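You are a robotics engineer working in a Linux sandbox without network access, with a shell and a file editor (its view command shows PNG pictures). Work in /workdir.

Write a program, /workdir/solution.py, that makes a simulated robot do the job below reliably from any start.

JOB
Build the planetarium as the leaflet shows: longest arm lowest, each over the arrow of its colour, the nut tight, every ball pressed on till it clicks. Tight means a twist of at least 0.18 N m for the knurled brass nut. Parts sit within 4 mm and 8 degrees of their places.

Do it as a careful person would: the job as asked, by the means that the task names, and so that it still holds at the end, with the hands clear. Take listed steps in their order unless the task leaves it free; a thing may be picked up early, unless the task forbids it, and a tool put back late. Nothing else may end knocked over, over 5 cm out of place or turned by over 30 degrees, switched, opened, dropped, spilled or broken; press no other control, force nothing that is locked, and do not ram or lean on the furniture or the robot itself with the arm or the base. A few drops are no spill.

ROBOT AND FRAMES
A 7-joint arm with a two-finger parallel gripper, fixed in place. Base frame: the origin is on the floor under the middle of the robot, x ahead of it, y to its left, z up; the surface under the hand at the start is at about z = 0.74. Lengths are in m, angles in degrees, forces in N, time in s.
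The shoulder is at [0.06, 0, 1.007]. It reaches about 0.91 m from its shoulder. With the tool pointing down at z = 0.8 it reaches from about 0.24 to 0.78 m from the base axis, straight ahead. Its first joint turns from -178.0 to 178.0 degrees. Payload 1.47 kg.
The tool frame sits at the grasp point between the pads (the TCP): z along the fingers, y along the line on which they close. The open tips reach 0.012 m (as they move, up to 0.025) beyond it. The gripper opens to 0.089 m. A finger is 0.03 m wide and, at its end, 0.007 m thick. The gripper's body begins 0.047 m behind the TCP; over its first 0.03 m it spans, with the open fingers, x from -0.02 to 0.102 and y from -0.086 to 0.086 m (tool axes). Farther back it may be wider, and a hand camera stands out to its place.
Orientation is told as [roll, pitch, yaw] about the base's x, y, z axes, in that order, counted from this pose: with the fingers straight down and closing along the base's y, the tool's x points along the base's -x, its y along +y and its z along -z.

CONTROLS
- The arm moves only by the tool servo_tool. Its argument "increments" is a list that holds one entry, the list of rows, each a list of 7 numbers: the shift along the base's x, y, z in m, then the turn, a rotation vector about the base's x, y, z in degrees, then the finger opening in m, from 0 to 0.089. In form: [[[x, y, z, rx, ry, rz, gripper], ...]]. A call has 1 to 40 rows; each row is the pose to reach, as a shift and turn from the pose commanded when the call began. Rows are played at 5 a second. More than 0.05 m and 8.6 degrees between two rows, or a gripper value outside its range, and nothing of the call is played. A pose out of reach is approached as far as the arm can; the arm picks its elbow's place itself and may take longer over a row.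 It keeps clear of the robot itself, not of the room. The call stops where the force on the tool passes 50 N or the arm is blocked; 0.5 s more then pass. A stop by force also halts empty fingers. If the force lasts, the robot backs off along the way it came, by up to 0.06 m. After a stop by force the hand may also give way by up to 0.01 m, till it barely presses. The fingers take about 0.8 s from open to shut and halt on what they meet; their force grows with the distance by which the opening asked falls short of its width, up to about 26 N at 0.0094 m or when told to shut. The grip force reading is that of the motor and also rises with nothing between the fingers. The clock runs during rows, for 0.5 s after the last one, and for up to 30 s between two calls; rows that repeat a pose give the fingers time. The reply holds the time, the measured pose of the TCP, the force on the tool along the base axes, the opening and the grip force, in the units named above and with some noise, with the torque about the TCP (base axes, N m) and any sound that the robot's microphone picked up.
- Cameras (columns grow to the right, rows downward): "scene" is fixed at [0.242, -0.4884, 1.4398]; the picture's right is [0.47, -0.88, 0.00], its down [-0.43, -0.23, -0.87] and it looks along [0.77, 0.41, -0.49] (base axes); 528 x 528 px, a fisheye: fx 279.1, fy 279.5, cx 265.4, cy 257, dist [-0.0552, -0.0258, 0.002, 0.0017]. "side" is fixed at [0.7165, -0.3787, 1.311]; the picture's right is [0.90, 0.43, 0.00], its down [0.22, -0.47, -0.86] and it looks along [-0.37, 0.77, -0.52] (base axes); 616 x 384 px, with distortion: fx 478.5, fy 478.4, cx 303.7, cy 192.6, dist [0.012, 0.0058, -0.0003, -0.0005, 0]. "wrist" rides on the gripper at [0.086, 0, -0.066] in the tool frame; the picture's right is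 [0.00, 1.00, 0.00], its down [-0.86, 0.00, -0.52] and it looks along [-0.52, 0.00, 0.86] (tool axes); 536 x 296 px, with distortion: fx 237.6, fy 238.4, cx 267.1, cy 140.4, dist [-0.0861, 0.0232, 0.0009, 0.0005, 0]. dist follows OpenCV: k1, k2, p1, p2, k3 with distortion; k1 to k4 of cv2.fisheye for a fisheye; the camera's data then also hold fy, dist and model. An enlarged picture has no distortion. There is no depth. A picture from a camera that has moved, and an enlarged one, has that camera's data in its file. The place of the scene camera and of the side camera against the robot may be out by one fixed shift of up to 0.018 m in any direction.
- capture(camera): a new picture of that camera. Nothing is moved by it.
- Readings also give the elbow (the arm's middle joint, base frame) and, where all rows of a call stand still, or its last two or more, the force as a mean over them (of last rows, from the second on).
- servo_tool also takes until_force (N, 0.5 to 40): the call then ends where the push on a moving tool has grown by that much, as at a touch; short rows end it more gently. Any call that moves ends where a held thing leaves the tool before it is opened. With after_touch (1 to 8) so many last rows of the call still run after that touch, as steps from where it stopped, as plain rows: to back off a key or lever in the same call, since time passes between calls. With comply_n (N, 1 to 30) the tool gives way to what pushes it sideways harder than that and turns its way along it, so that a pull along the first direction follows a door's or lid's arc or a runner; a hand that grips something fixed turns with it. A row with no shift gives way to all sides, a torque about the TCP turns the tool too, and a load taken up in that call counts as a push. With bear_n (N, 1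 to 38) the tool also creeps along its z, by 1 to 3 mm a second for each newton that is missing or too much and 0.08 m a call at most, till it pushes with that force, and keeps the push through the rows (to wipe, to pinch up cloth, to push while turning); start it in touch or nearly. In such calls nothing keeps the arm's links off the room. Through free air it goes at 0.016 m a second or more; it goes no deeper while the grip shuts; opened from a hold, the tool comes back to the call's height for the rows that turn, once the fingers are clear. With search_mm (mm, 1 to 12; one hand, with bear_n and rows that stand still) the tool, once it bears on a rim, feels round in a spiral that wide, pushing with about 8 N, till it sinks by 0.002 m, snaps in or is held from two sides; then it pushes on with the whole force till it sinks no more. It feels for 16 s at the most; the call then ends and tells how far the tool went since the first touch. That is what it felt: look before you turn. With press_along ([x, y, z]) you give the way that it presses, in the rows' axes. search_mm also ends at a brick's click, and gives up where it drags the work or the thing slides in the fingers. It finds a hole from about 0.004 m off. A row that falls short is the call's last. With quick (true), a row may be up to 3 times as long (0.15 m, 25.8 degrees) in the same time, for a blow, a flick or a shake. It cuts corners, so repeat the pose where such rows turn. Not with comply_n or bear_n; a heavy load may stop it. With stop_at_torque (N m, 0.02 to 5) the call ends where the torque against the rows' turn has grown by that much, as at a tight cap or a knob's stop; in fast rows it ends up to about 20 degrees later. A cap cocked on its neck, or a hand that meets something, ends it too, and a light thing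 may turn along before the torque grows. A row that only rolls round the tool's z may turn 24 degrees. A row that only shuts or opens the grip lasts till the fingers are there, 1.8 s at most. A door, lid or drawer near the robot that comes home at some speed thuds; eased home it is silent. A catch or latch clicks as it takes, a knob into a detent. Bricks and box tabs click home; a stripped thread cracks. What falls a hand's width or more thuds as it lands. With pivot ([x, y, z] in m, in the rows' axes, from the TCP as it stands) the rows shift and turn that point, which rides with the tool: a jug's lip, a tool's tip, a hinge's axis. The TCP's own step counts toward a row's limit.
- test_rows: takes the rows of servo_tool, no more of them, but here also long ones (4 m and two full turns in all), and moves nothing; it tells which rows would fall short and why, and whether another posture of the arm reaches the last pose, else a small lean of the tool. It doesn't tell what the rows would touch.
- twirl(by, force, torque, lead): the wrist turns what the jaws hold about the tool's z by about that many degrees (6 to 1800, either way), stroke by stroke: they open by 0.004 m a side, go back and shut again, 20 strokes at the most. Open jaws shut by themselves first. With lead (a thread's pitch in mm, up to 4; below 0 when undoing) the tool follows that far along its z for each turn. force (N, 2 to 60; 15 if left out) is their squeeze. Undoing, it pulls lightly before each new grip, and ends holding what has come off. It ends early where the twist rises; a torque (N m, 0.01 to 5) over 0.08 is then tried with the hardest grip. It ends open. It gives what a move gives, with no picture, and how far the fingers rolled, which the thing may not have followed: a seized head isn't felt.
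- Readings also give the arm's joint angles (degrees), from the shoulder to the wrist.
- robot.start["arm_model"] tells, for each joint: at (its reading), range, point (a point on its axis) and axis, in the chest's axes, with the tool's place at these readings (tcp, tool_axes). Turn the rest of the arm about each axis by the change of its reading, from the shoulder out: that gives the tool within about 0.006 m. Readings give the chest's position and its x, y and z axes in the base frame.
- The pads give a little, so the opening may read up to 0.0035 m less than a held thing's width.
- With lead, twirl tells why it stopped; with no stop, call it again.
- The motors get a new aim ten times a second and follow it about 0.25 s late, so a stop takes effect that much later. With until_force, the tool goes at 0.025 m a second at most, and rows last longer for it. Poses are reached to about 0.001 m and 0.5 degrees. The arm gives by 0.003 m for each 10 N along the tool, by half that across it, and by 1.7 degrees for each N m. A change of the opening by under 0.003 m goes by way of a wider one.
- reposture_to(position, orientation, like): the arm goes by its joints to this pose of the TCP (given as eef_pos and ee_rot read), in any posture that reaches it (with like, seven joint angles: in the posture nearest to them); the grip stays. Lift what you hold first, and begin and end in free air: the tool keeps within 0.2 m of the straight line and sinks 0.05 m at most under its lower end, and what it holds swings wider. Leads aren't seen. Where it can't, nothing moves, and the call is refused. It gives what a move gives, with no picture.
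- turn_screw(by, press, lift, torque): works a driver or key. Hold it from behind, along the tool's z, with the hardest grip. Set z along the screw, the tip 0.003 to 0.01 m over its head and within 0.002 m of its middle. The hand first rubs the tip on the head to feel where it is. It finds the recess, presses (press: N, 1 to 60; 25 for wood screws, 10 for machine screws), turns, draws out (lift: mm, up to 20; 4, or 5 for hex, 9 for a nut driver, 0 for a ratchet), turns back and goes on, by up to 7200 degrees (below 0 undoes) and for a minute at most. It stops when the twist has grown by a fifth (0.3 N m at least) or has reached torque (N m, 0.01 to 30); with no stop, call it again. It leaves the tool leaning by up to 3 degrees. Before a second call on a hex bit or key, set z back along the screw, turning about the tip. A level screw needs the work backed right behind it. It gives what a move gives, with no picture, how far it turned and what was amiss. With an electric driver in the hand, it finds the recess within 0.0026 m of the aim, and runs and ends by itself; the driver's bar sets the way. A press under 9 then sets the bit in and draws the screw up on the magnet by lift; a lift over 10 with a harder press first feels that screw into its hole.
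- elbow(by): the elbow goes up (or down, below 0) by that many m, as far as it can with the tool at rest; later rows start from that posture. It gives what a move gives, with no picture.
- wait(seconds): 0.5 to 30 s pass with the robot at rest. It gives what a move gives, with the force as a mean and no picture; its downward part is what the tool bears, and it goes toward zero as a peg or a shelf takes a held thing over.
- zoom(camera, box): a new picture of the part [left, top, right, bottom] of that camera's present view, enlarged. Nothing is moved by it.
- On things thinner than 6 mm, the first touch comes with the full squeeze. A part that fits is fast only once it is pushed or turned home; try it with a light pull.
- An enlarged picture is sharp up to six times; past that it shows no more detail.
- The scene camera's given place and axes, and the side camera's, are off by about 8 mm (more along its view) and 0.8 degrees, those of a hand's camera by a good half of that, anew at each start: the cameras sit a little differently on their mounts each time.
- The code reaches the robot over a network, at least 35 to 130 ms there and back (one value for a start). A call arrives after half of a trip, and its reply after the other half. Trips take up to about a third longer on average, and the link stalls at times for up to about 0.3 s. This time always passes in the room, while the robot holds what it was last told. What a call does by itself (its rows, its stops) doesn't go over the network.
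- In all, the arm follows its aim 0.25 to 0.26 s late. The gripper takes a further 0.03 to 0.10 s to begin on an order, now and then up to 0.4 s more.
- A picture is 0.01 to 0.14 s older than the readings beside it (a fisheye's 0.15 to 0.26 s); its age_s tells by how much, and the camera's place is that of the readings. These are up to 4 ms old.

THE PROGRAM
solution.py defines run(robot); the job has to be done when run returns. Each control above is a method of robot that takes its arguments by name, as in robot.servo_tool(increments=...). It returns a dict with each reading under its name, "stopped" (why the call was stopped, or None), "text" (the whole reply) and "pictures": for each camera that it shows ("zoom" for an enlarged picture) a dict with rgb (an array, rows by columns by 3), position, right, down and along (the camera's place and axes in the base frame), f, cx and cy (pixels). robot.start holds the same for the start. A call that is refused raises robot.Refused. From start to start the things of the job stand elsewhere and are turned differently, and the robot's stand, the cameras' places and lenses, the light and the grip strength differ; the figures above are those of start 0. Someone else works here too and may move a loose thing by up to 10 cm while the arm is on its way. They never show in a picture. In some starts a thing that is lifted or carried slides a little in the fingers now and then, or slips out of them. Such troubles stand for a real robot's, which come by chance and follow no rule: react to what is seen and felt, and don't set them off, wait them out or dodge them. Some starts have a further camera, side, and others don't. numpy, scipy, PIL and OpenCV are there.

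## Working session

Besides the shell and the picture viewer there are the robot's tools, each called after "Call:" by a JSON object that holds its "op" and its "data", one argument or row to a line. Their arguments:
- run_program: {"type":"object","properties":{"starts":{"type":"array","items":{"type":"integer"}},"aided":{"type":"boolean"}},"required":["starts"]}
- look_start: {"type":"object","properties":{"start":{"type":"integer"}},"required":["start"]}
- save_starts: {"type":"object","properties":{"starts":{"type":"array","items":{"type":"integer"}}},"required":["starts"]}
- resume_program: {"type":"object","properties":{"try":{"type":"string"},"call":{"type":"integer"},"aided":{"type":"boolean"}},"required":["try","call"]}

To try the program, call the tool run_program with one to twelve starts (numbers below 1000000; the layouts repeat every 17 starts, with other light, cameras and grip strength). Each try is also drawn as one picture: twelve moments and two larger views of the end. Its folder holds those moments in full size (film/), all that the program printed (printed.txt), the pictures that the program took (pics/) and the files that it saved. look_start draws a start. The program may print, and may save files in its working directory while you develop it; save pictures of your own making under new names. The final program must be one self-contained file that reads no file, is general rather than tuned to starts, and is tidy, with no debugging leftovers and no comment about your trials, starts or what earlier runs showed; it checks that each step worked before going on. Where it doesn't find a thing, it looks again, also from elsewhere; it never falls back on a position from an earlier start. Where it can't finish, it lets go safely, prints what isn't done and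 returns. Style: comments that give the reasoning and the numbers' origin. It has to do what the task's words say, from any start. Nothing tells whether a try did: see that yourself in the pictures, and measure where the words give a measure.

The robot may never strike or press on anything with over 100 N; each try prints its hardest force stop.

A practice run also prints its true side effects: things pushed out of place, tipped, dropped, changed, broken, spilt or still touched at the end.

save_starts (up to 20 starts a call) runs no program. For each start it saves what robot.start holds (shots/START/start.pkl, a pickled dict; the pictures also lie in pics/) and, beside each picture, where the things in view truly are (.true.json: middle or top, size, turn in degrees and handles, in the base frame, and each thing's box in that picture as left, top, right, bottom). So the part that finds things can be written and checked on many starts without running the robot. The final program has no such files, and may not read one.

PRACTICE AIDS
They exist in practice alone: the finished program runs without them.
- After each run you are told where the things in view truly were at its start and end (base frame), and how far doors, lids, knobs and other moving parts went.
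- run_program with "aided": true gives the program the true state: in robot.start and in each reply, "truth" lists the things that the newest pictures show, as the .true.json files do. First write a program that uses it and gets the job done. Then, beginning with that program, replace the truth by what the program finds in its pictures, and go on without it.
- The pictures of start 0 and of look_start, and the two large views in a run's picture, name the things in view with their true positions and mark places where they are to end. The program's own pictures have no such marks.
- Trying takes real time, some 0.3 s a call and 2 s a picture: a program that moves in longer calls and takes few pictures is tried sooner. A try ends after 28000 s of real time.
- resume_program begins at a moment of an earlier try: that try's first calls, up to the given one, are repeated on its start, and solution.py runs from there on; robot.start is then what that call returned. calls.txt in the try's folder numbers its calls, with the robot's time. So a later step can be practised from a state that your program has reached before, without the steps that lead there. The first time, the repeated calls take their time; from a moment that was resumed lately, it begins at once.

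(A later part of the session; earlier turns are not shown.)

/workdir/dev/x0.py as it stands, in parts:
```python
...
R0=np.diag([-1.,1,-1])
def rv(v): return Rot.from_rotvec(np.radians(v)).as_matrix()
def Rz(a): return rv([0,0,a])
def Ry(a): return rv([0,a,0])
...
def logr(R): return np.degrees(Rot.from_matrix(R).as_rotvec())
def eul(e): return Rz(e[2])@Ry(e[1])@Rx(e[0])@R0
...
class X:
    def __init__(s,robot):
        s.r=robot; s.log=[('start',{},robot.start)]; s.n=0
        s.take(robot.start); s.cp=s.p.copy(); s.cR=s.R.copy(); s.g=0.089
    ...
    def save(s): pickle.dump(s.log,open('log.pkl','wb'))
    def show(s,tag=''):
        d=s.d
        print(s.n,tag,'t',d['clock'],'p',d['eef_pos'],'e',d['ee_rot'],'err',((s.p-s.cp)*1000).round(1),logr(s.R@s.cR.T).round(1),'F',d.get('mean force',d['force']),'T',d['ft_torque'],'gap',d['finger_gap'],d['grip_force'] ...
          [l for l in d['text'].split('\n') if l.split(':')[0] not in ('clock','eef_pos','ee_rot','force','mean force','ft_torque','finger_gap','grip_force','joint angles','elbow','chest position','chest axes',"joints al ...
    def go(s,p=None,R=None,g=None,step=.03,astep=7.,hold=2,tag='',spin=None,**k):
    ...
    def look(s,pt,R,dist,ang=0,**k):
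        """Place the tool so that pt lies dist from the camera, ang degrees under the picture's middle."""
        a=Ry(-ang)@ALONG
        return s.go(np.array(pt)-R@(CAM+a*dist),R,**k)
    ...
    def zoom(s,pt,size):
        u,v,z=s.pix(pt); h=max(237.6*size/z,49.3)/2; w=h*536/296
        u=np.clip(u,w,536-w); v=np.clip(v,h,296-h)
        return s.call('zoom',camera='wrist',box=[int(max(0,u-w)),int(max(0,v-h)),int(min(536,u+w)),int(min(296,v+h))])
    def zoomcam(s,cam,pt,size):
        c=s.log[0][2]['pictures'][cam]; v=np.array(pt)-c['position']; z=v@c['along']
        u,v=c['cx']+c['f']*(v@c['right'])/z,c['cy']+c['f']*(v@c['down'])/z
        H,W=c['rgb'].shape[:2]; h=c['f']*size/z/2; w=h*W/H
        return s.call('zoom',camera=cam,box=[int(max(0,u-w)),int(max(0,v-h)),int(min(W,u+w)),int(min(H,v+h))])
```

Call:
{"op": "run_program", "data": {
  "starts": [8]
}}

```text
start 8: the program ran to its end; ended at 71 s after 55 calls; force stops 0; side effects: none; picture: runs/004_start8/film.png
truly, at the start (base frame, m): star chart base middle [0.364, 0.475, 0.809], turned -48.0 degrees; blue planet arm middle [0.155, 0.563, 0.799], turned 136.0 degrees; teal planet arm middle [0.23, 0.352, 0.787], turned 167.0 degrees; yellow planet arm middle [0.362, 0.653, 0.781], turned -44.0 degrees; flat planet ring middle [0.611, 0.179, 0.758], turned -45.0 degrees; orange planet arm middle [0.218, 0.597, 0.781], turned 136.0 degrees; red planet arm middle [0.231, 0.757, 0.769], turned -45.0 degrees; green planet arm middle [0.149, 0.737, 0.771], turned -44.0 degrees; white planet arm middle [0.029, 0.588, 0.763], turned 142.0 degrees; brown planet arm middle [0.032, 0.751, 0.751], turned 57.0 degrees; blue planet middle [0.513, 0.365, 0.754], turned -25.0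 degrees; teal planet middle [0.527, 0.333, 0.759], turned 131.0 degrees; yellow planet middle [0.61, 0.416, 0.757], turned -6.0 degrees; orange planet middle [0.588, 0.03, 0.76], turned 63.0 degrees; red planet middle [0.548, 0.083, 0.755], turned 169.0 degrees; green planet middle [0.651, 0.281, 0.758], turned -62.0 degrees
truly, at the end (base frame, m): star chart base middle [0.364, 0.475, 0.809], turned -48.0 degrees; blue planet arm middle [0.155, 0.563, 0.799], turned 136.0 degrees; teal planet arm middle [0.23, 0.352, 0.787], turned 167.0 degrees; yellow planet arm middle [0.362, 0.653, 0.781], turned -44.0 degrees; flat planet ring middle [0.611, 0.179, 0.758], turned -45.0 degrees; orange planet arm middle [0.218, 0.597, 0.781], turned 136.0 degrees; red planet arm middle [0.231, 0.757, 0.769], turned -45.0 degrees; green planet arm middle [0.149, 0.737, 0.771], turned -44.0 degrees; white planet arm middle [0.029, 0.588, 0.763], turned 142.0 degrees; brown planet arm middle [0.032, 0.751, 0.751], turned 57.0 degrees; blue planet middle [0.513, 0.365, 0.754], turned -25.0 degrees; teal planet middle [0.527, 0.333, 0.759], turned 131.0 degrees; yellow planet middle [0.61, 0.416, 0.757], turned -6.0 degrees; orange planet middle [0.588, 0.03, 0.76], turned 63.0 degrees; red planet middle [0.548, 0.083, 0.755], turned 169.0 degrees; green planet middle [0.651, 0.281, 0.758], turned -62.0 degrees
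 [51.4, 41.0, -15.5, 59.1, 21.4, 91.4, 47.4]  []
44  t 54.0 p [0.4776, 0.4547, 0.9656] e [0.1, -15.1, 169.8] err [-0.9 -0.1  1.1] [-0.1  0.1 -0.2] F [0.06, 0.06, 0.01] T [-0.05, 0.01, 0.0] gap 0.0885 0.2 q [51.4, 41.0, -15.5, 59.1, 21.4, 91.4, 47.4]  []
45  t 55.4 p [0.4778, 0.4555, 0.9657] e [0.1, -15.1, 169.8] err [-0.9  0.7  1.2] [-0.1  0.1 -0.2] F [-0.08, -0.02, 0.18] T [-0.03, 0.02, -0.02] gap 0.0885 0.1 q [51.4, 41.2, -15.5, 58.7, 21.4, 91.6, 47.5]  []
46  t 56.8 p [0.4778, 0.4555, 0.9656] e [0.1, -15.1, 169.8] err [-1.1  0.7  1.1] [-0.1  0.1 -0.2] F [0.09, 0.12, 0.13] T [0.03, 0.02, -0.01] gap 0.0885 0.0 q [51.4, 41.2, -15.5, 58.7, 21.4, 91.6, 47.5]  []
47  t 58.3 p [0.4787, 0.4553, 0.9649] e [0.1, -15.1, 169.8] err [-0.7  0.5  0.4] [-0.1  0.1 -0.2] F [0.2, 0.0, 0.03] T [0.03, -0.01, 0.01] gap 0.0885 0.0 q [51.3, 41.4, -15.5, 58.6, 21.4, 91.5, 47.4]  []
48  t 59.8 p [0.48, 0.4557, 0.9638] e [0.1, -15.1, 169.8] err [-0.4  0.9 -0.7] [-0.1  0.1 -0.2] F [-0.07, -0.21, 0.06] T [-0.01, 0.0, 0.0] gap 0.0885 0.1 q [51.1, 41.8, -15.4, 58.0, 21.4, 91.7, 47.4]  []
49  t 61.2 p [0.4797, 0.455, 0.9649] e [0.1, -15.1, 169.8] err [-0.5  0.2  0.4] [-0.1  0.1 -0.2] F [-0.1, -0.34, -0.23] T [0.01, 0.0, 0.0] gap 0.0885 0.1 q [51.1, 41.6, -15.5, 58.3, 21.4, 91.7, 47.3]  []
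50  t 62.7 p [0.4797, 0.455, 0.9649] e [0.1, -15.1, 169.8] err [-0.3  0.2  0.4] [-0.1  0.1 -0.2] F [0.19, -0.21, -0.16] T [0.0, 0.01, 0.03] gap 0.0885 0.0 q [51.1, 41.5, -15.5, 58.3, 21.4, 91.7, 47.3]  []
51  t 64.2 p [0.4797, 0.455, 0.9649] e [0.1, -15.1, 169.8] err [0.2 0.2 0.4] [-0.1  0.1 -0.2] F [-0.01, 0.13, -0.03] T [0.01, -0.03, -0.04] gap 0.0885 0.1 q [51.1, 41.5, -15.5, 58.3, 21.4, 91.7, 47.3]  []
52  t 65.6 p [0.4789, 0.455, 0.9648] e [0.1, -15.1, 169.8] err [0.4 0.2 0.3] [-0.1  0.1 -0.2] F [-0.02, 0.08, 0.29] T [0.02, 0.02, 0.01] gap 0.0885 0.0 q [51.2, 41.4, -15.4, 58.5, 21.4, 91.6, 47.4]  []
53  t 67.3 p [0.4789, 0.455, 0.9647] e [0.1, -15.1, 169.8] err [0.4 0.2 0.2] [-0.1  0.1 -0.2] F [0.01, -0.01, 0.19] T [-0.01, -0.01, 0.0] gap 0.0885 0.0 q [51.2, 41.4, -15.4, 58.5, 21.4, 91.6, 47.4]  []
54  t 69.0 p [0.4789, 0.455, 0.9647] e [0.1, -15.1, 169.8] err [0.4 0.2 0.2] [-0.1  0.1 -0.2] F [-0.1, -0.1, -0.04] T [0.01, -0.01, 0.03] gap 0.0885 0.1 q [51.2, 41.4, -15.4, 58.5, 21.4, 91.6, 47.4]  []
55  t 70.6 p [0.4789, 0.4551, 0.9647] e [0.1, -15.1, 169.8] err [0.4 0.3 0.2] [-0.1  0.1 -0.2] F [0.19, 0.22, 0.2] T [0.0, 0.02, -0.01] gap 0.0885 0.0 q [51.2, 41.4, -15.4, 58.5, 21.4, 91.6, 47.4]  []
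```

```bash
cd /workdir; sed 's/F \[.*gap/gap/' runs/004_start8/printed.txt | head -19 | cut -c1-200; cat > dev/mont.py <<'E'
import sys,cv2,glob,numpy as np
def mont(ims,cols,out,scale=1):
    H=max(i.shape[0] for i in ims); W=max(i.shape[1] for i in ims)
    ims=[cv2.copyMakeBorder(i,0,H-i.shape[0],0,W-i.shape[1],cv2.BORDER_CONSTANT) for i in ims]
    while len(ims)%cols: ims.append(np.zeros_like(ims[0]))
    m=np.vstack([np.hstack(ims[i:i+cols]) for i in range(0,len(ims),cols)])
    if scale!=1: m=cv2.resize(m,None,fx=scale,fy=scale,interpolation=cv2.INTER_AREA if scale<1 else cv2.INTER_CUBIC)
    cv2.imwrite(out,m)
if __name__=='__main__':
    run=sorted(glob.glob(f'/workdir/runs/{sys.argv[1]}*'))[-1]; cols=int(sys.argv[2]); ims=[]
    fs=sorted(glob.glob(run+'/pics/*.png'),key=lambda f:int(f.split('/')[-1].split('_')[0])); gain=1; scale=1
    for a in sys.argv[3:]:
        if a[0]=='g': gain=float(a[1:]); continue
        if a[0]=='s': scale=float(a[1:]); continue
        lo,hi=(a.split('-')*2)[:2]
        for f in fs:
            n=int(f.split('/')[-1].split('_')[0])
            if int(lo)<=n<=int(hi):
                im=cv2.imread(f)
                if gain!=1: im=(255*(im/255.)**(1/gain)).astype(np.uint8)
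                cv2.putText(im,str(n),(3,14),0,.5,(0,255,255),1); ims.append(im)
    mont(ims,cols,'/workdir/v/a.png',scale)
E
python3 dev/mont.py 004 2 g1.6 1-12
```

```text
1  t 4.0 p [0.4723, -0.0191, 0.9291] e [0.1, -0.3, -90.1] err [ 2.3  0.9 -0.9] [-0.3 -0.1 -0.1] gap 0.0887 0.0 q [66.9, -20.9, -65.0, 131.7, -22.4, 59.3, -74.8]  []
4  t 8.0 p [0.4697, -0.0197, 0.9295] e [-0.1, 0.0, -160.1] err [-0.3  0.3 -0.5] [ 0.1  0.  -0.1] gap 0.0887 0.2 q [53.8, -15.1, -53.9, 132.5, -14.4, 57.4, -11.2]  []
7  t 10.7 p [0.4696, -0.0197, 0.9295] e [-0.1, 0.0, -160.0] err [-0.4  0.3 -0.5] [0.1 0.  0. ] gap 0.0195 0.1 q [53.8, -15.1, -53.9, 132.5, -14.4, 57.4, -11.2]  []
10  t 15.1 p [0.4694, -0.0199, 0.9293] e [-0.1, -0.1, -70.1] err [-0.6  0.1 -0.7] [-0.1  0.1 -0.1] gap 0.0195 0.0 q [70.4, -25.1, -67.6, 131.8, -26.7, 61.2, -91.4]  []
13  t 18.5 p [0.4037, 0.2477, 1.021] e [-0.1, -0.3, -89.9] err [ 3.7 -2.3  1. ] [-0.3  0.1  0.1] gap 0.0885 0.1 q [77.4, -13.3, -37.7, 118.9, -8.7, 72.2, -47.0]  []
14  t 22.0 p [0.363, 0.5328, 0.9883] e [-0.1, -0.1, -90.1] err [-1.  -1.   0.7] [-0.1  0.1 -0.1] gap 0.0885 0.2 q [80.6, 31.4, -29.2, 74.4, 15.1, 78.2, -37.9]  []
17  t 25.6 p [0.3122, 0.5044, 0.9874] e [0.1, -0.1, -30.2] err [-0.8 -0.  -0.2] [ 0.  -0.1 -0.2] gap 0.0885 0.1 q [80.6, 18.5, -20.4, 91.1, 6.6, 71.5, -90.8]  []
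20  t 28.6 p [0.3059, 0.4667, 0.9875] e [0.1, -0.2, 9.8] err [-0.2  1.9 -0.1] [ 0.1 -0.2 -0.2] gap 0.0885 0.0 q [76.2, 10.6, -15.2, 101.0, 2.9, 68.7, -129.6]  []
23  t 31.8 p [0.4014, 0.4523, 0.992] e [-0.1, 25.0, -29.8] err [-0.4 -0.9  1.1] [-0.1  0.   0.2] gap 0.0885 0.1 q [61.0, 25.0, -23.2, 83.2, 32.9, 84.8, -117.5]  []
26  t 35.6 p [0.2833, 0.4525, 0.9796] e [21.2, 18.7, -82.7] err [-0.   0.7 -0. ] [-0.  -0.   0.2] gap 0.0885 0.1 q [72.3, -9.3, -6.6, 134.8, -20.3, 29.2, -12.6]  []
29  t 38.6 p [0.444, 0.4504, 0.979] e [-21.4, 18.9, -97.1] err [-0.7 -1.4 -0.6] [0.2 0.2 0.1] gap 0.0885 0.0 q [57.5, 26.0, -23.8, 85.5, 39.2, 78.2, -62.0]  []
32  t 42.0 p [0.3304, 0.4472, 0.9919] e [-0.2, 25.0, -139.9] err [-0.1  0.3  1. ] [0.1 0.1 0.2] gap 0.0885 0.0 q [78.0, -5.8, -16.6, 127.4, -17.7, 35.8, 33.5]  []
35  t 45.4 p [0.3824, 0.4722, 0.9939] e [0.0, 9.8, 170.0] err [ 0.6  0.3 -0.4] [0.  0.2 0. ] gap 0.0885 0.0 q [77.7, 17.0, -21.7, 93.5, -3.1, 66.8, 68.3]  []
38  t 48.4 p [0.4021, 0.4309, 0.9889] e [0.0, 0.0, 129.9] err [0.3 1.  1.3] [ 0.   0.  -0.1] gap 0.0885 0.1 q [73.8, 16.1, -25.7, 94.7, 7.3, 70.9, 96.7]  []
41  t 51.7 p [0.4776, 0.4547, 0.9657] e [0.1, -15.1, 169.8] err [-0.9 -0.1  1.2] [-0.1  0.1 -0.2] gap 0.0885 0.0 q [51.4, 41.0, -15.5, 59.1, 21.4, 91.4, 47.4]  []
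44  t 54.0 p [0.4776, 0.4547, 0.9656] e [0.1, -15.1, 169.8] err [-0.9 -0.1  1.1] [-0.1  0.1 -0.2] gap 0.0885 0.2 q [51.4, 41.0, -15.5, 59.1, 21.4, 91.4, 47.4]  []
45  t 55.4 p [0.4778, 0.4555, 0.9657] e [0.1, -15.1, 169.8] err [-0.9  0.7  1.2] [-0.1  0.1 -0.2] gap 0.0885 0.1 q [51.4, 41.2, -15.5, 58.7, 21.4, 91.6, 47.5]  []
46  t 56.8 p [0.4778, 0.4555, 0.9656] e [0.1, -15.1, 169.8] err [-1.1  0.7  1.1] [-0.1  0.1 -0.2] gap 0.0885 0.0 q [51.4, 41.2, -15.5, 58.7, 21.4, 91.6, 47.5]  []
47  t 58.3 p [0.4787, 0.4553, 0.9649] e [0.1, -15.1, 169.8] err [-0.7  0.5  0.4] [-0.1  0.1 -0.2] gap 0.0885 0.0 q [51.3, 41.4, -15.5, 58.6, 21.4, 91.5, 47.4]  []
```

View /workdir/v/a.png

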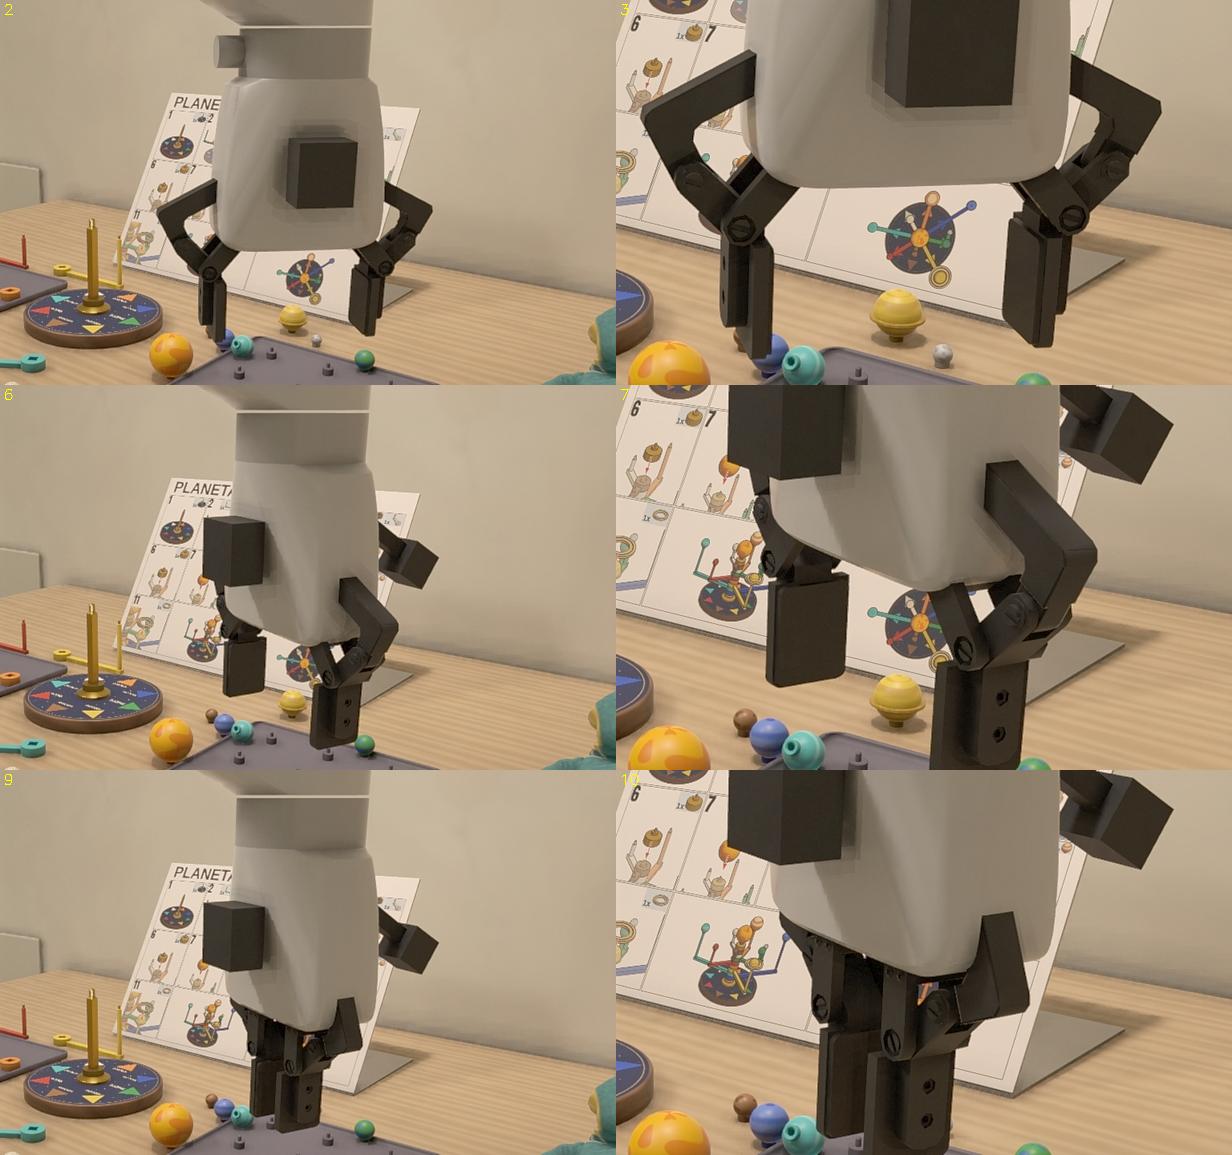

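```bash
cd /workdir; ls runs/004_start8/pics | grep png | tr '\n' ' '; python3 dev/mont.py 004 3 g1.2 11-42
```

```text
000_scene.png 000_side.png 000_wrist.png 002_zoom.png 003_zoom.png 006_zoom.png 007_zoom.png 009_zoom.png 010_zoom.png 013_zoom.png 014_zoom.png 018_zoom.png 019_zoom.png 021_zoom.png 022_zoom.png 025_zoom.png 026_zoom.png 028_zoom.png 029_zoom.png 032_zoom.png 033_zoom.png 035_zoom.png 036_zoom.png 039_zoom.png 040_zoom.png 042_zoom.png 043_zoom.png 046_zoom.png 047_zoom.png 049_zoom.png 050_zoom.png 
```

View /workdir/v/a.png

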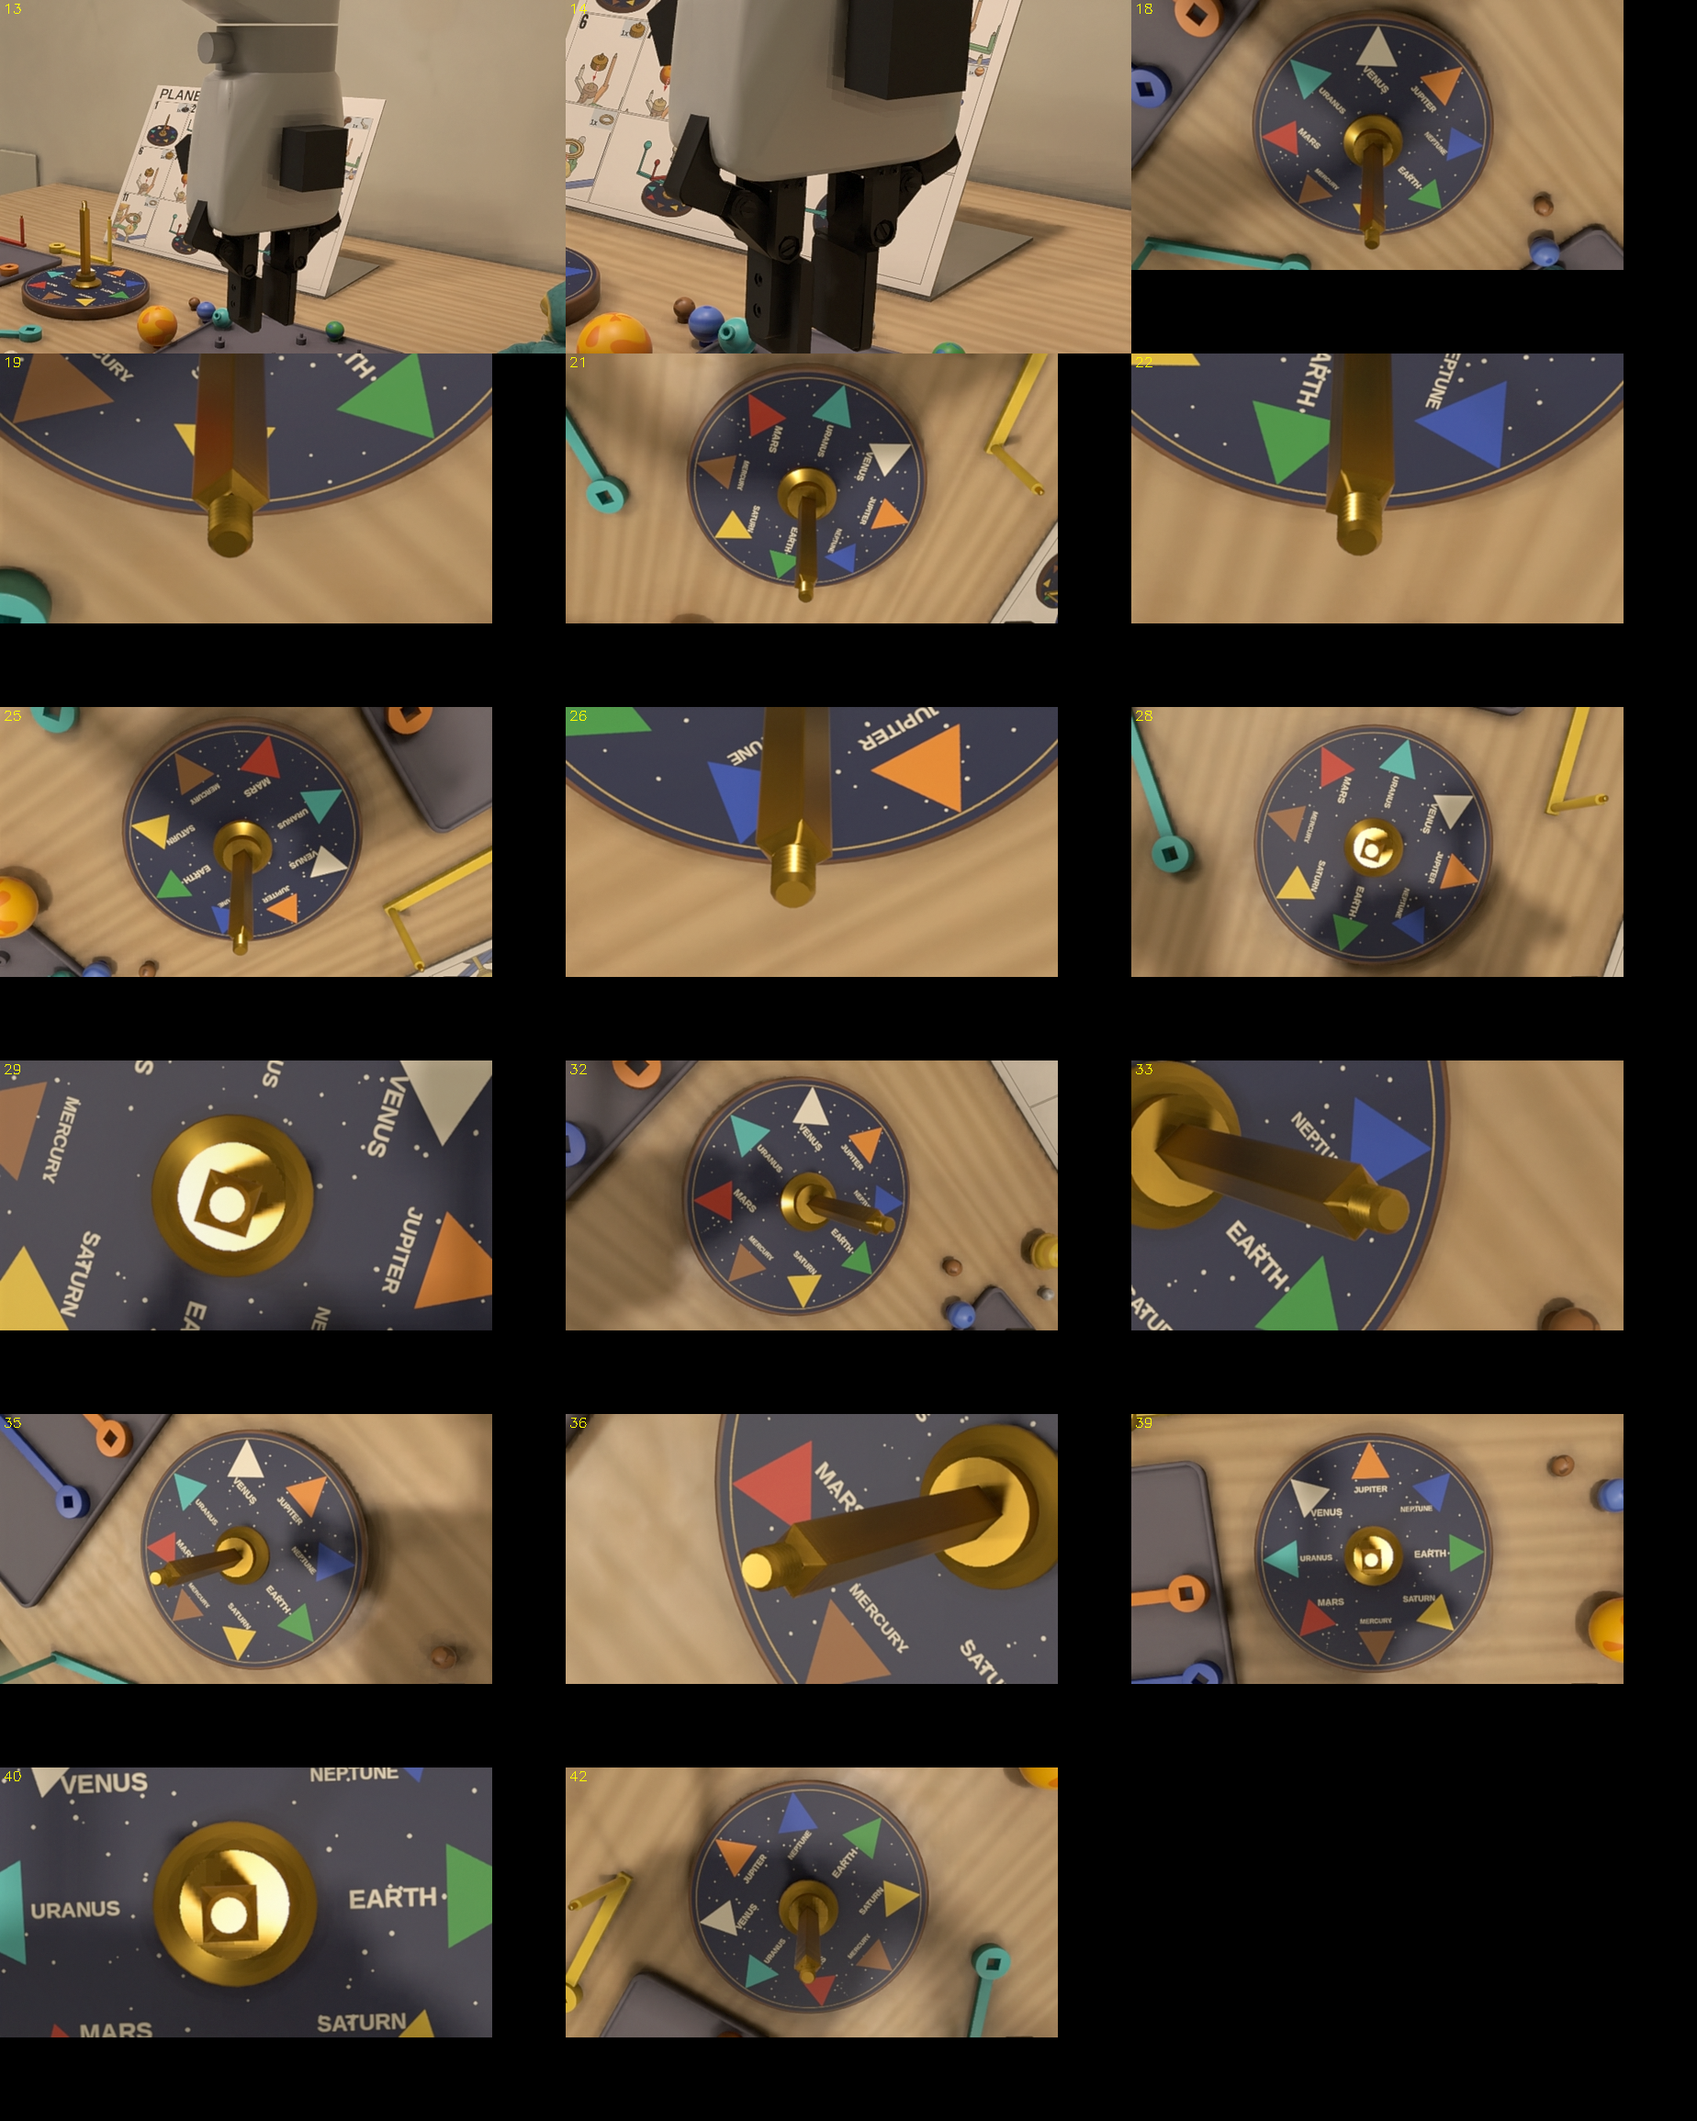

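```bash
cd /workdir/dev; cat > cal0.py <<'E'
import pickle,numpy as np,cv2
from x0 import *
from scipy.optimize import least_squares
from scipy.ndimage import map_coordinates
np.set_printoptions(precision=4,suppress=True,linewidth=170)
def load(run):
    import glob
    log=pickle.load(open(glob.glob(f'/workdir/runs/{run}*/log.pkl')[0],'rb')); V=[]; last=None
    for i,(n,k,d) in enumerate(log):
        if 'eef_pos' in d: last=d
        if n=='zoom' and k['camera']=='wrist':
            p=d['pictures']['zoom']; A=np.array([p['right'],p['down'],p['along']]).T
            u,_,vt=np.linalg.svd(A); A=u@vt
            V.append(dict(i=i,c=np.array(p['position']),A=A,f=p['f'],cx=p['cx'],cy=p['cy'],rgb=p['rgb'].astype(np.float32),p=np.array(last['eef_pos']),R=eul(last['ee_rot']),d=last))
    return V
def proj(v,P,he):
    A=v['A']@rv(he[3:6]); c=v['c']+v['A']@he[:3]/1000
    q=(P-c)@A
    return np.stack([v['cx']+v['f']*q[...,0]/q[...,2],v['cy']+v['f']*q[...,1]/q[...,2]],-1)
def tri(par):
    x,y,z,yaw,r0,r1,w=par; P=[];T=[]
    c=np.array([[r0,-w],[r1,0],[r0,w]])/1000
    s=np.linspace(.15,.85,8)[:,None]
    for k in range(8):
        R=Rz(yaw+45*k)[:2,:2]
        for a,b in ((0,1),(1,2),(2,0)):
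            P.append((c[a]+(c[b]-c[a])*s)@R.T); T.append(np.tile(R@(c[b]-c[a])/np.linalg.norm(c[b]-c[a]),(8,1)))
    P=np.vstack(P);T=np.vstack(T)
    return np.c_[P+[x/1000,y/1000],np.full(len(P),z/1000)],np.c_[T,np.zeros(len(T))]
def edges(v,uv,n,rng):
    s=np.arange(-rng-1.5,rng+1.51,.5); g=uv[:,None]+s[None,:,None]*n[:,None]
    im=cv2.remap(v['rgb'],g[...,0].astype(np.float32),g[...,1].astype(np.float32),cv2.INTER_LINEAR)
    d=(im[:,:-4]-im[:,4:]).max(-1); j=d[:,1:-1].argmax(1)+1; r=np.arange(len(j))
    a,b,c=d[r,j-1],d[r,j],d[r,j+1]; o=np.clip(.5*(a-c)/np.minimum(a-2*b+c,-1e-6),-1,1)
    return uv+n*(s[j+2]+o*.5)[:,None],b
def calib(V,par,he,free_shape=True,show=True):
    x=np.r_[he,par,0]
    for rng in (14,8,5,3,2,2):
        P,T=tri(x[6:13]); M=[]
        for v in V:
            uv=proj(v,P,x); t=proj(v,P+T*1e-4,x)-uv; t/=np.linalg.norm(t,axis=1)[:,None]; n=np.c_[-t[:,1],t[:,0]]
            e,b=edges(v,uv,n,rng); M.append((e,n,b>25))
        def res(x,split=False):
            P,_=tri(x[6:13]); r=[((proj(v,P,x)-e)*n).sum(1)[ok] for v,(e,n,ok) in zip(V,M)]
            return r if split else np.concatenate(r)
        x=least_squares(res,x,loss='cauchy',f_scale=rng/8).x
    if show: print(x, [round(float(np.median(np.abs(r))),2) for r in res(x,True)])
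    if show>1:
      for k,v in enumerate(V):
        s=least_squares(lambda d:res(x+np.r_[d[0],d[1],d[2],0,0,d[3],np.zeros(8)],True)[k],np.zeros(4),loss='cauchy',f_scale=.25)
        print(s.x,np.median(np.abs(s.fun)))
    return x
if __name__=='__main__':
    V=load('004')
    for v in V[::2]: print(v['R'].T@(v['c']-v['p']),logr(v['R'].T@v['A']@(V[0]['R'].T@V[0]['A']).T),v['f'])
    x=calib(V[::2],[364,475,758,-48,56,82,14],np.zeros(6),show=2)
    calib(V[::4],x[6:13],x[:6]); calib(V[2::4],x[6:13],x[:6])
E
python3 cal0.py
```

```text
[ 0.0866  0.0009 -0.0667] [0. 0. 0.] 467.7
[ 0.0853  0.0006 -0.0665] [-0.0632 -0.0056 -0.0294] 465.8
[ 0.0854 -0.0001 -0.0669] [-0.0506 -0.0261 -0.0255] 465.2
[ 0.0857  0.0001 -0.067 ] [-0.1054  0.0073 -0.036 ] 468.9
[ 0.0863  0.0012 -0.0663] [-0.0844 -0.0379  0.0384] 465.8
[ 0.0867  0.0008 -0.0671] [-0.0194  0.0151 -0.0083] 465.5
[ 0.0874  0.0007 -0.0664] [-0.0254  0.0131  0.0299] 468.9
[ 0.0875 -0.0002 -0.0667] [-0.0006 -0.0186  0.0211] 467.7
[ 0.0872 -0.0006 -0.0667] [ 0.0602 -0.0875 -0.0359] 468.9
[ 0.0873 -0.0003 -0.0666] [ 0.0227 -0.0675 -0.0771] 465.2
[  3.4657   2.4592   5.9583   0.8625   0.0037   0.6938 364.692  474.8605 758.4426 -48.3572  57.2853  83.7541  14.3415   0.    ] [0.09, 0.1, 0.19, 0.17, 0.23, 0.07, 0.08, 0.08, 0.15, 0.15]
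[ 0.0134  0.0779 -0.2428 -0.0264] 0.06520562387251788
[ 0.0608 -0.0589 -0.1378 -0.0267] 0.09264724327591084
[-0.166  -0.1545  0.1959 -0.0021] 0.09014636418416554
[0.0645 0.1459 0.1493 0.0268] 0.09590855708346543
[-0.097  -0.2139 -0.0425  0.0205] 0.09266841764298087
[-0.0037 -0.0025  0.1258  0.0115] 0.0654704841943837
[ 0.0433 -0.0303  0.0892  0.0209] 0.07530541629837792
[ 0.0062 -0.0282  0.0818  0.0076] 0.06863611958098946
[-0.1348  0.0745  0.2041  0.0143] 0.11685208947380758
[ 0.116   0.1127 -0.2164 -0.0015] 0.09413118895760988
[  3.2312   4.0268  -7.1721   0.9362   0.0676   0.5497 364.7412 474.8287 758.084  -48.2007  59.6701  87.2795  14.9681   0.    ] [0.13, 0.08, 0.17, 0.12, 0.12]
[  3.3065   0.526   23.3995   0.8086   0.0204   0.589  364.6968 474.8623 758.5603 -48.2485  54.1696  79.191   13.5484   0.    ] [0.09, 0.14, 0.07, 0.08, 0.08]
```

```bash
cd /workdir; sed -i 's/^        print(s.n,tag/        print(file=s.f,flush=True,*(s.n,tag/; s/"joints allow a turn about the tool.s z of")\])$/"joints allow a turn about the tool'"'"'s z of")]))/; s/s.r=robot; /s.r=robot; s.f=open("out.txt","w"); /' dev/x0.py; cat > solution.py <<'E'
import sys; sys.path.insert(0,'/workdir/dev')
from x0 import *
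def run(robot):
    x=X(robot)
    B=np.array([0.364,0.475,0.758])
    c=robot.start['pictures']['side']
    def side(u,v,z):
        d=c['along']+c['right']*(u-c['cx'])/c['f']+c['down']*(v-c['cy'])/c['f']
        return c['position']+d*(z-c['position'][2])/d[2]
    off=np.array([.61,.416,.76])-side(403,231,.76)
    try:
        x.go([.4,.25,1.02],Rz(-90)@R0,g=.089)
        for yaw,ty,d in ((-90,0,.27),(-90,0,.45),(-140,25,.25),(-140,25,.42),(-200,0,.27),(-50,0,.27)):
            x.look(B,Rz(yaw)@Ry(ty)@R0,d,-8,hold=5); x.zoom(B,.2)
        x.go(x.cp+[0,0,.08])
        x.look(B+[0,0,.07],Rz(-190)@Ry(-25)@R0,.25,-10,hold=5); x.zoom(B+[0,0,.11],.04); x.zoom(B+[0,0,.01],.05); x.zoom(B+[0,0,.05],.16)
        x.go([.3,.4,1.0],Rz(-100)@R0)
        for p,yaw in (([.23,.352,.76],-100),([.029,.588,.75],-130),([.149,.737,.755],-100),([.032,.751,.745],-90)):
            for ty in (31,0):
                x.look(p,Rz(yaw+(180 if 0 else 0))@Ry(ty)@R0,.27,0,hold=5); x.zoom(p,.11 if p[0]>.2 else .07)
        x.go([.3,.4,1.02],Rz(-100)@R0)
        things=dict(sun=side(322,254,.765)+off,nut=side(321,285,.752)+off,white=side(219,280,.753)+off,brown=side(351,239,.75)+off,moon=side(418,245,.748)+off,blue=[.513,.365,.756],teal=[.527,.333,.759],yellow=[.61,.416,.757],green=[.651,.281,.758],ring=[.611,.179,.758],red=[.548,.083,.755],orange=[.588,.03,.76])
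        print({k:np.round(v,3).tolist() for k,v in things.items()})
        for n,p in things.items():
            for yaw,ty in ((-100,20),(-60,-20)):
                x.look(p,Rz(yaw)@Ry(ty)@R0,.25,-10,hold=5,tag=n); x.zoom(p,.065 if n in('sun','ring') else .05)
    finally: x.save()
E
```

```text
(no output)
```

Call:
{"op": "run_program", "data": {
  "starts": [8]
}}

```text
start 8: the program ran to its end; ended at 148 s after 84 calls; force stops 0; side effects: none; picture: runs/005_start8/film.png
truly, at the start (base frame, m): star chart base middle [0.364, 0.475, 0.809], turned -48.0 degrees; blue planet arm middle [0.155, 0.563, 0.799], turned 136.0 degrees; teal planet arm middle [0.23, 0.352, 0.787], turned 167.0 degrees; yellow planet arm middle [0.362, 0.653, 0.781], turned -44.0 degrees; flat planet ring middle [0.611, 0.179, 0.758], turned -45.0 degrees; orange planet arm middle [0.218, 0.597, 0.781], turned 136.0 degrees; red planet arm middle [0.231, 0.757, 0.769], turned -45.0 degrees; green planet arm middle [0.149, 0.737, 0.771], turned -44.0 degrees; white planet arm middle [0.029, 0.588, 0.763], turned 142.0 degrees; brown planet arm middle [0.032, 0.751, 0.751], turned 57.0 degrees; blue planet middle [0.513, 0.365, 0.754], turned -25.0 degrees; teal planet middle [0.527, 0.333, 0.759], turned 131.0 degrees; yellow planet middle [0.61, 0.416, 0.757], turned -6.0 degrees; orange planet middle [0.588, 0.03, 0.76], turned 63.0 degrees; red planet middle [0.548, 0.083, 0.755], turned 169.0 degrees; green planet middle [0.651, 0.281, 0.758], turned -62.0 degrees
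truly, at the end (base frame, m): star chart base middle [0.364, 0.475, 0.809], turned -48.0 degrees; blue planet arm middle [0.155, 0.563, 0.799], turned 136.0 degrees; teal planet arm middle [0.23, 0.352, 0.787], turned 167.0 degrees; yellow planet arm middle [0.362, 0.653, 0.781], turned -44.0 degrees; flat planet ring middle [0.611, 0.179, 0.758], turned -45.0 degrees; orange planet arm middle [0.218, 0.597, 0.781], turned 136.0 degrees; red planet arm middle [0.231, 0.757, 0.769], turned -45.0 degrees; green planet arm middle [0.149, 0.737, 0.771], turned -44.0 degrees; white planet arm middle [0.029, 0.588, 0.763], turned 142.0 degrees; brown planet arm middle [0.032, 0.751, 0.751], turned 57.0 degrees; blue planet middle [0.513, 0.365, 0.754], turned -25.0 degrees; teal planet middle [0.527, 0.333, 0.759], turned 131.0 degrees; yellow planet middle [0.61, 0.416, 0.757], turned -6.0 degrees; orange planet middle [0.588, 0.03, 0.76], turned 63.0 degrees; red planet middle [0.548, 0.083, 0.755], turned 169.0 degrees; green planet middle [0.651, 0.281, 0.758], turned -62.0 degrees
{'sun': [0.444, 0.31, 0.765], 'nut': [0.432, 0.224, 0.752], 'white': [0.28, 0.253, 0.753], 'brown': [0.511, 0.41, 0.75], 'moon': [0.626, 0.374, 0.748], 'blue': [0.513, 0.365, 0.756], 'teal': [0.527, 0.333, 0.759], 'yellow': [0.61, 0.416, 0.757], 'green': [0.651, 0.281, 0.758], 'ring': [0.611, 0.179, 0.758], 'red': [0.548, 0.083, 0.755], 'orange': [0.588, 0.03, 0.76]}
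```

```bash
cd /workdir/dev; cat > t.py <<'E'
from cal0 import *
from mont import mont
V4=load('004'); V=load('005')
x=calib(V4[::2]+V[:6],[364.7,474.9,758.4,-48.3,58,84,14.4],np.array([3.4,2.4,4,.86,0,.6]),show=1)
x=calib(V[:6],x[6:13],x[:6],show=2)
print(len(V))
ims=[v['rgb'][...,::-1].astype(np.uint8).copy() for v in V]
for k,im in enumerate(ims): cv2.putText(im,str(k),(3,14),0,.5,(0,255,255),1)
mont(ims[6:17],3,'../v/a.png',.9)
mont([cv2.putText(i[:,118:418].copy(),str(k+17),(3,14),0,.5,(0,255,255),1) for k,i in enumerate(ims[17:])],6,'../v/b.png',.9)
E
python3 t.py
```

```text
[  3.0022   1.7982   7.7169   0.7731   0.0996   0.4992 364.689  474.833  758.5595 -48.1386  56.9566  83.2641  14.2663   0.    ] [0.13, 0.09, 0.22, 0.14, 0.24, 0.08, 0.09, 0.09, 0.17, 0.2, 0.15, 0.16, 0.1, 0.18, 0.07, 0.07]
[  2.9905   1.8279   7.9676   0.7726   0.1208   0.3516 364.6514 474.7824 758.8026 -47.9889  56.863   83.1137  14.2518   0.    ] [0.11, 0.1, 0.12, 0.13, 0.08, 0.12]
[ 0.1316  0.0496 -0.094  -0.0155] 0.08344864837165777
[ 0.0288 -0.0638 -0.1179 -0.0114] 0.07059308008963916
[-0.0152 -0.1313 -0.0345  0.0027] 0.09677165132148097
[-0.033   0.0944  0.149  -0.0044] 0.0863613637003051
[ 0.027   0.0298 -0.0114 -0.0032] 0.08354351358582977
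[-0.0828  0.0338  0.0769 -0.0064] 0.09715260988558067
41
```

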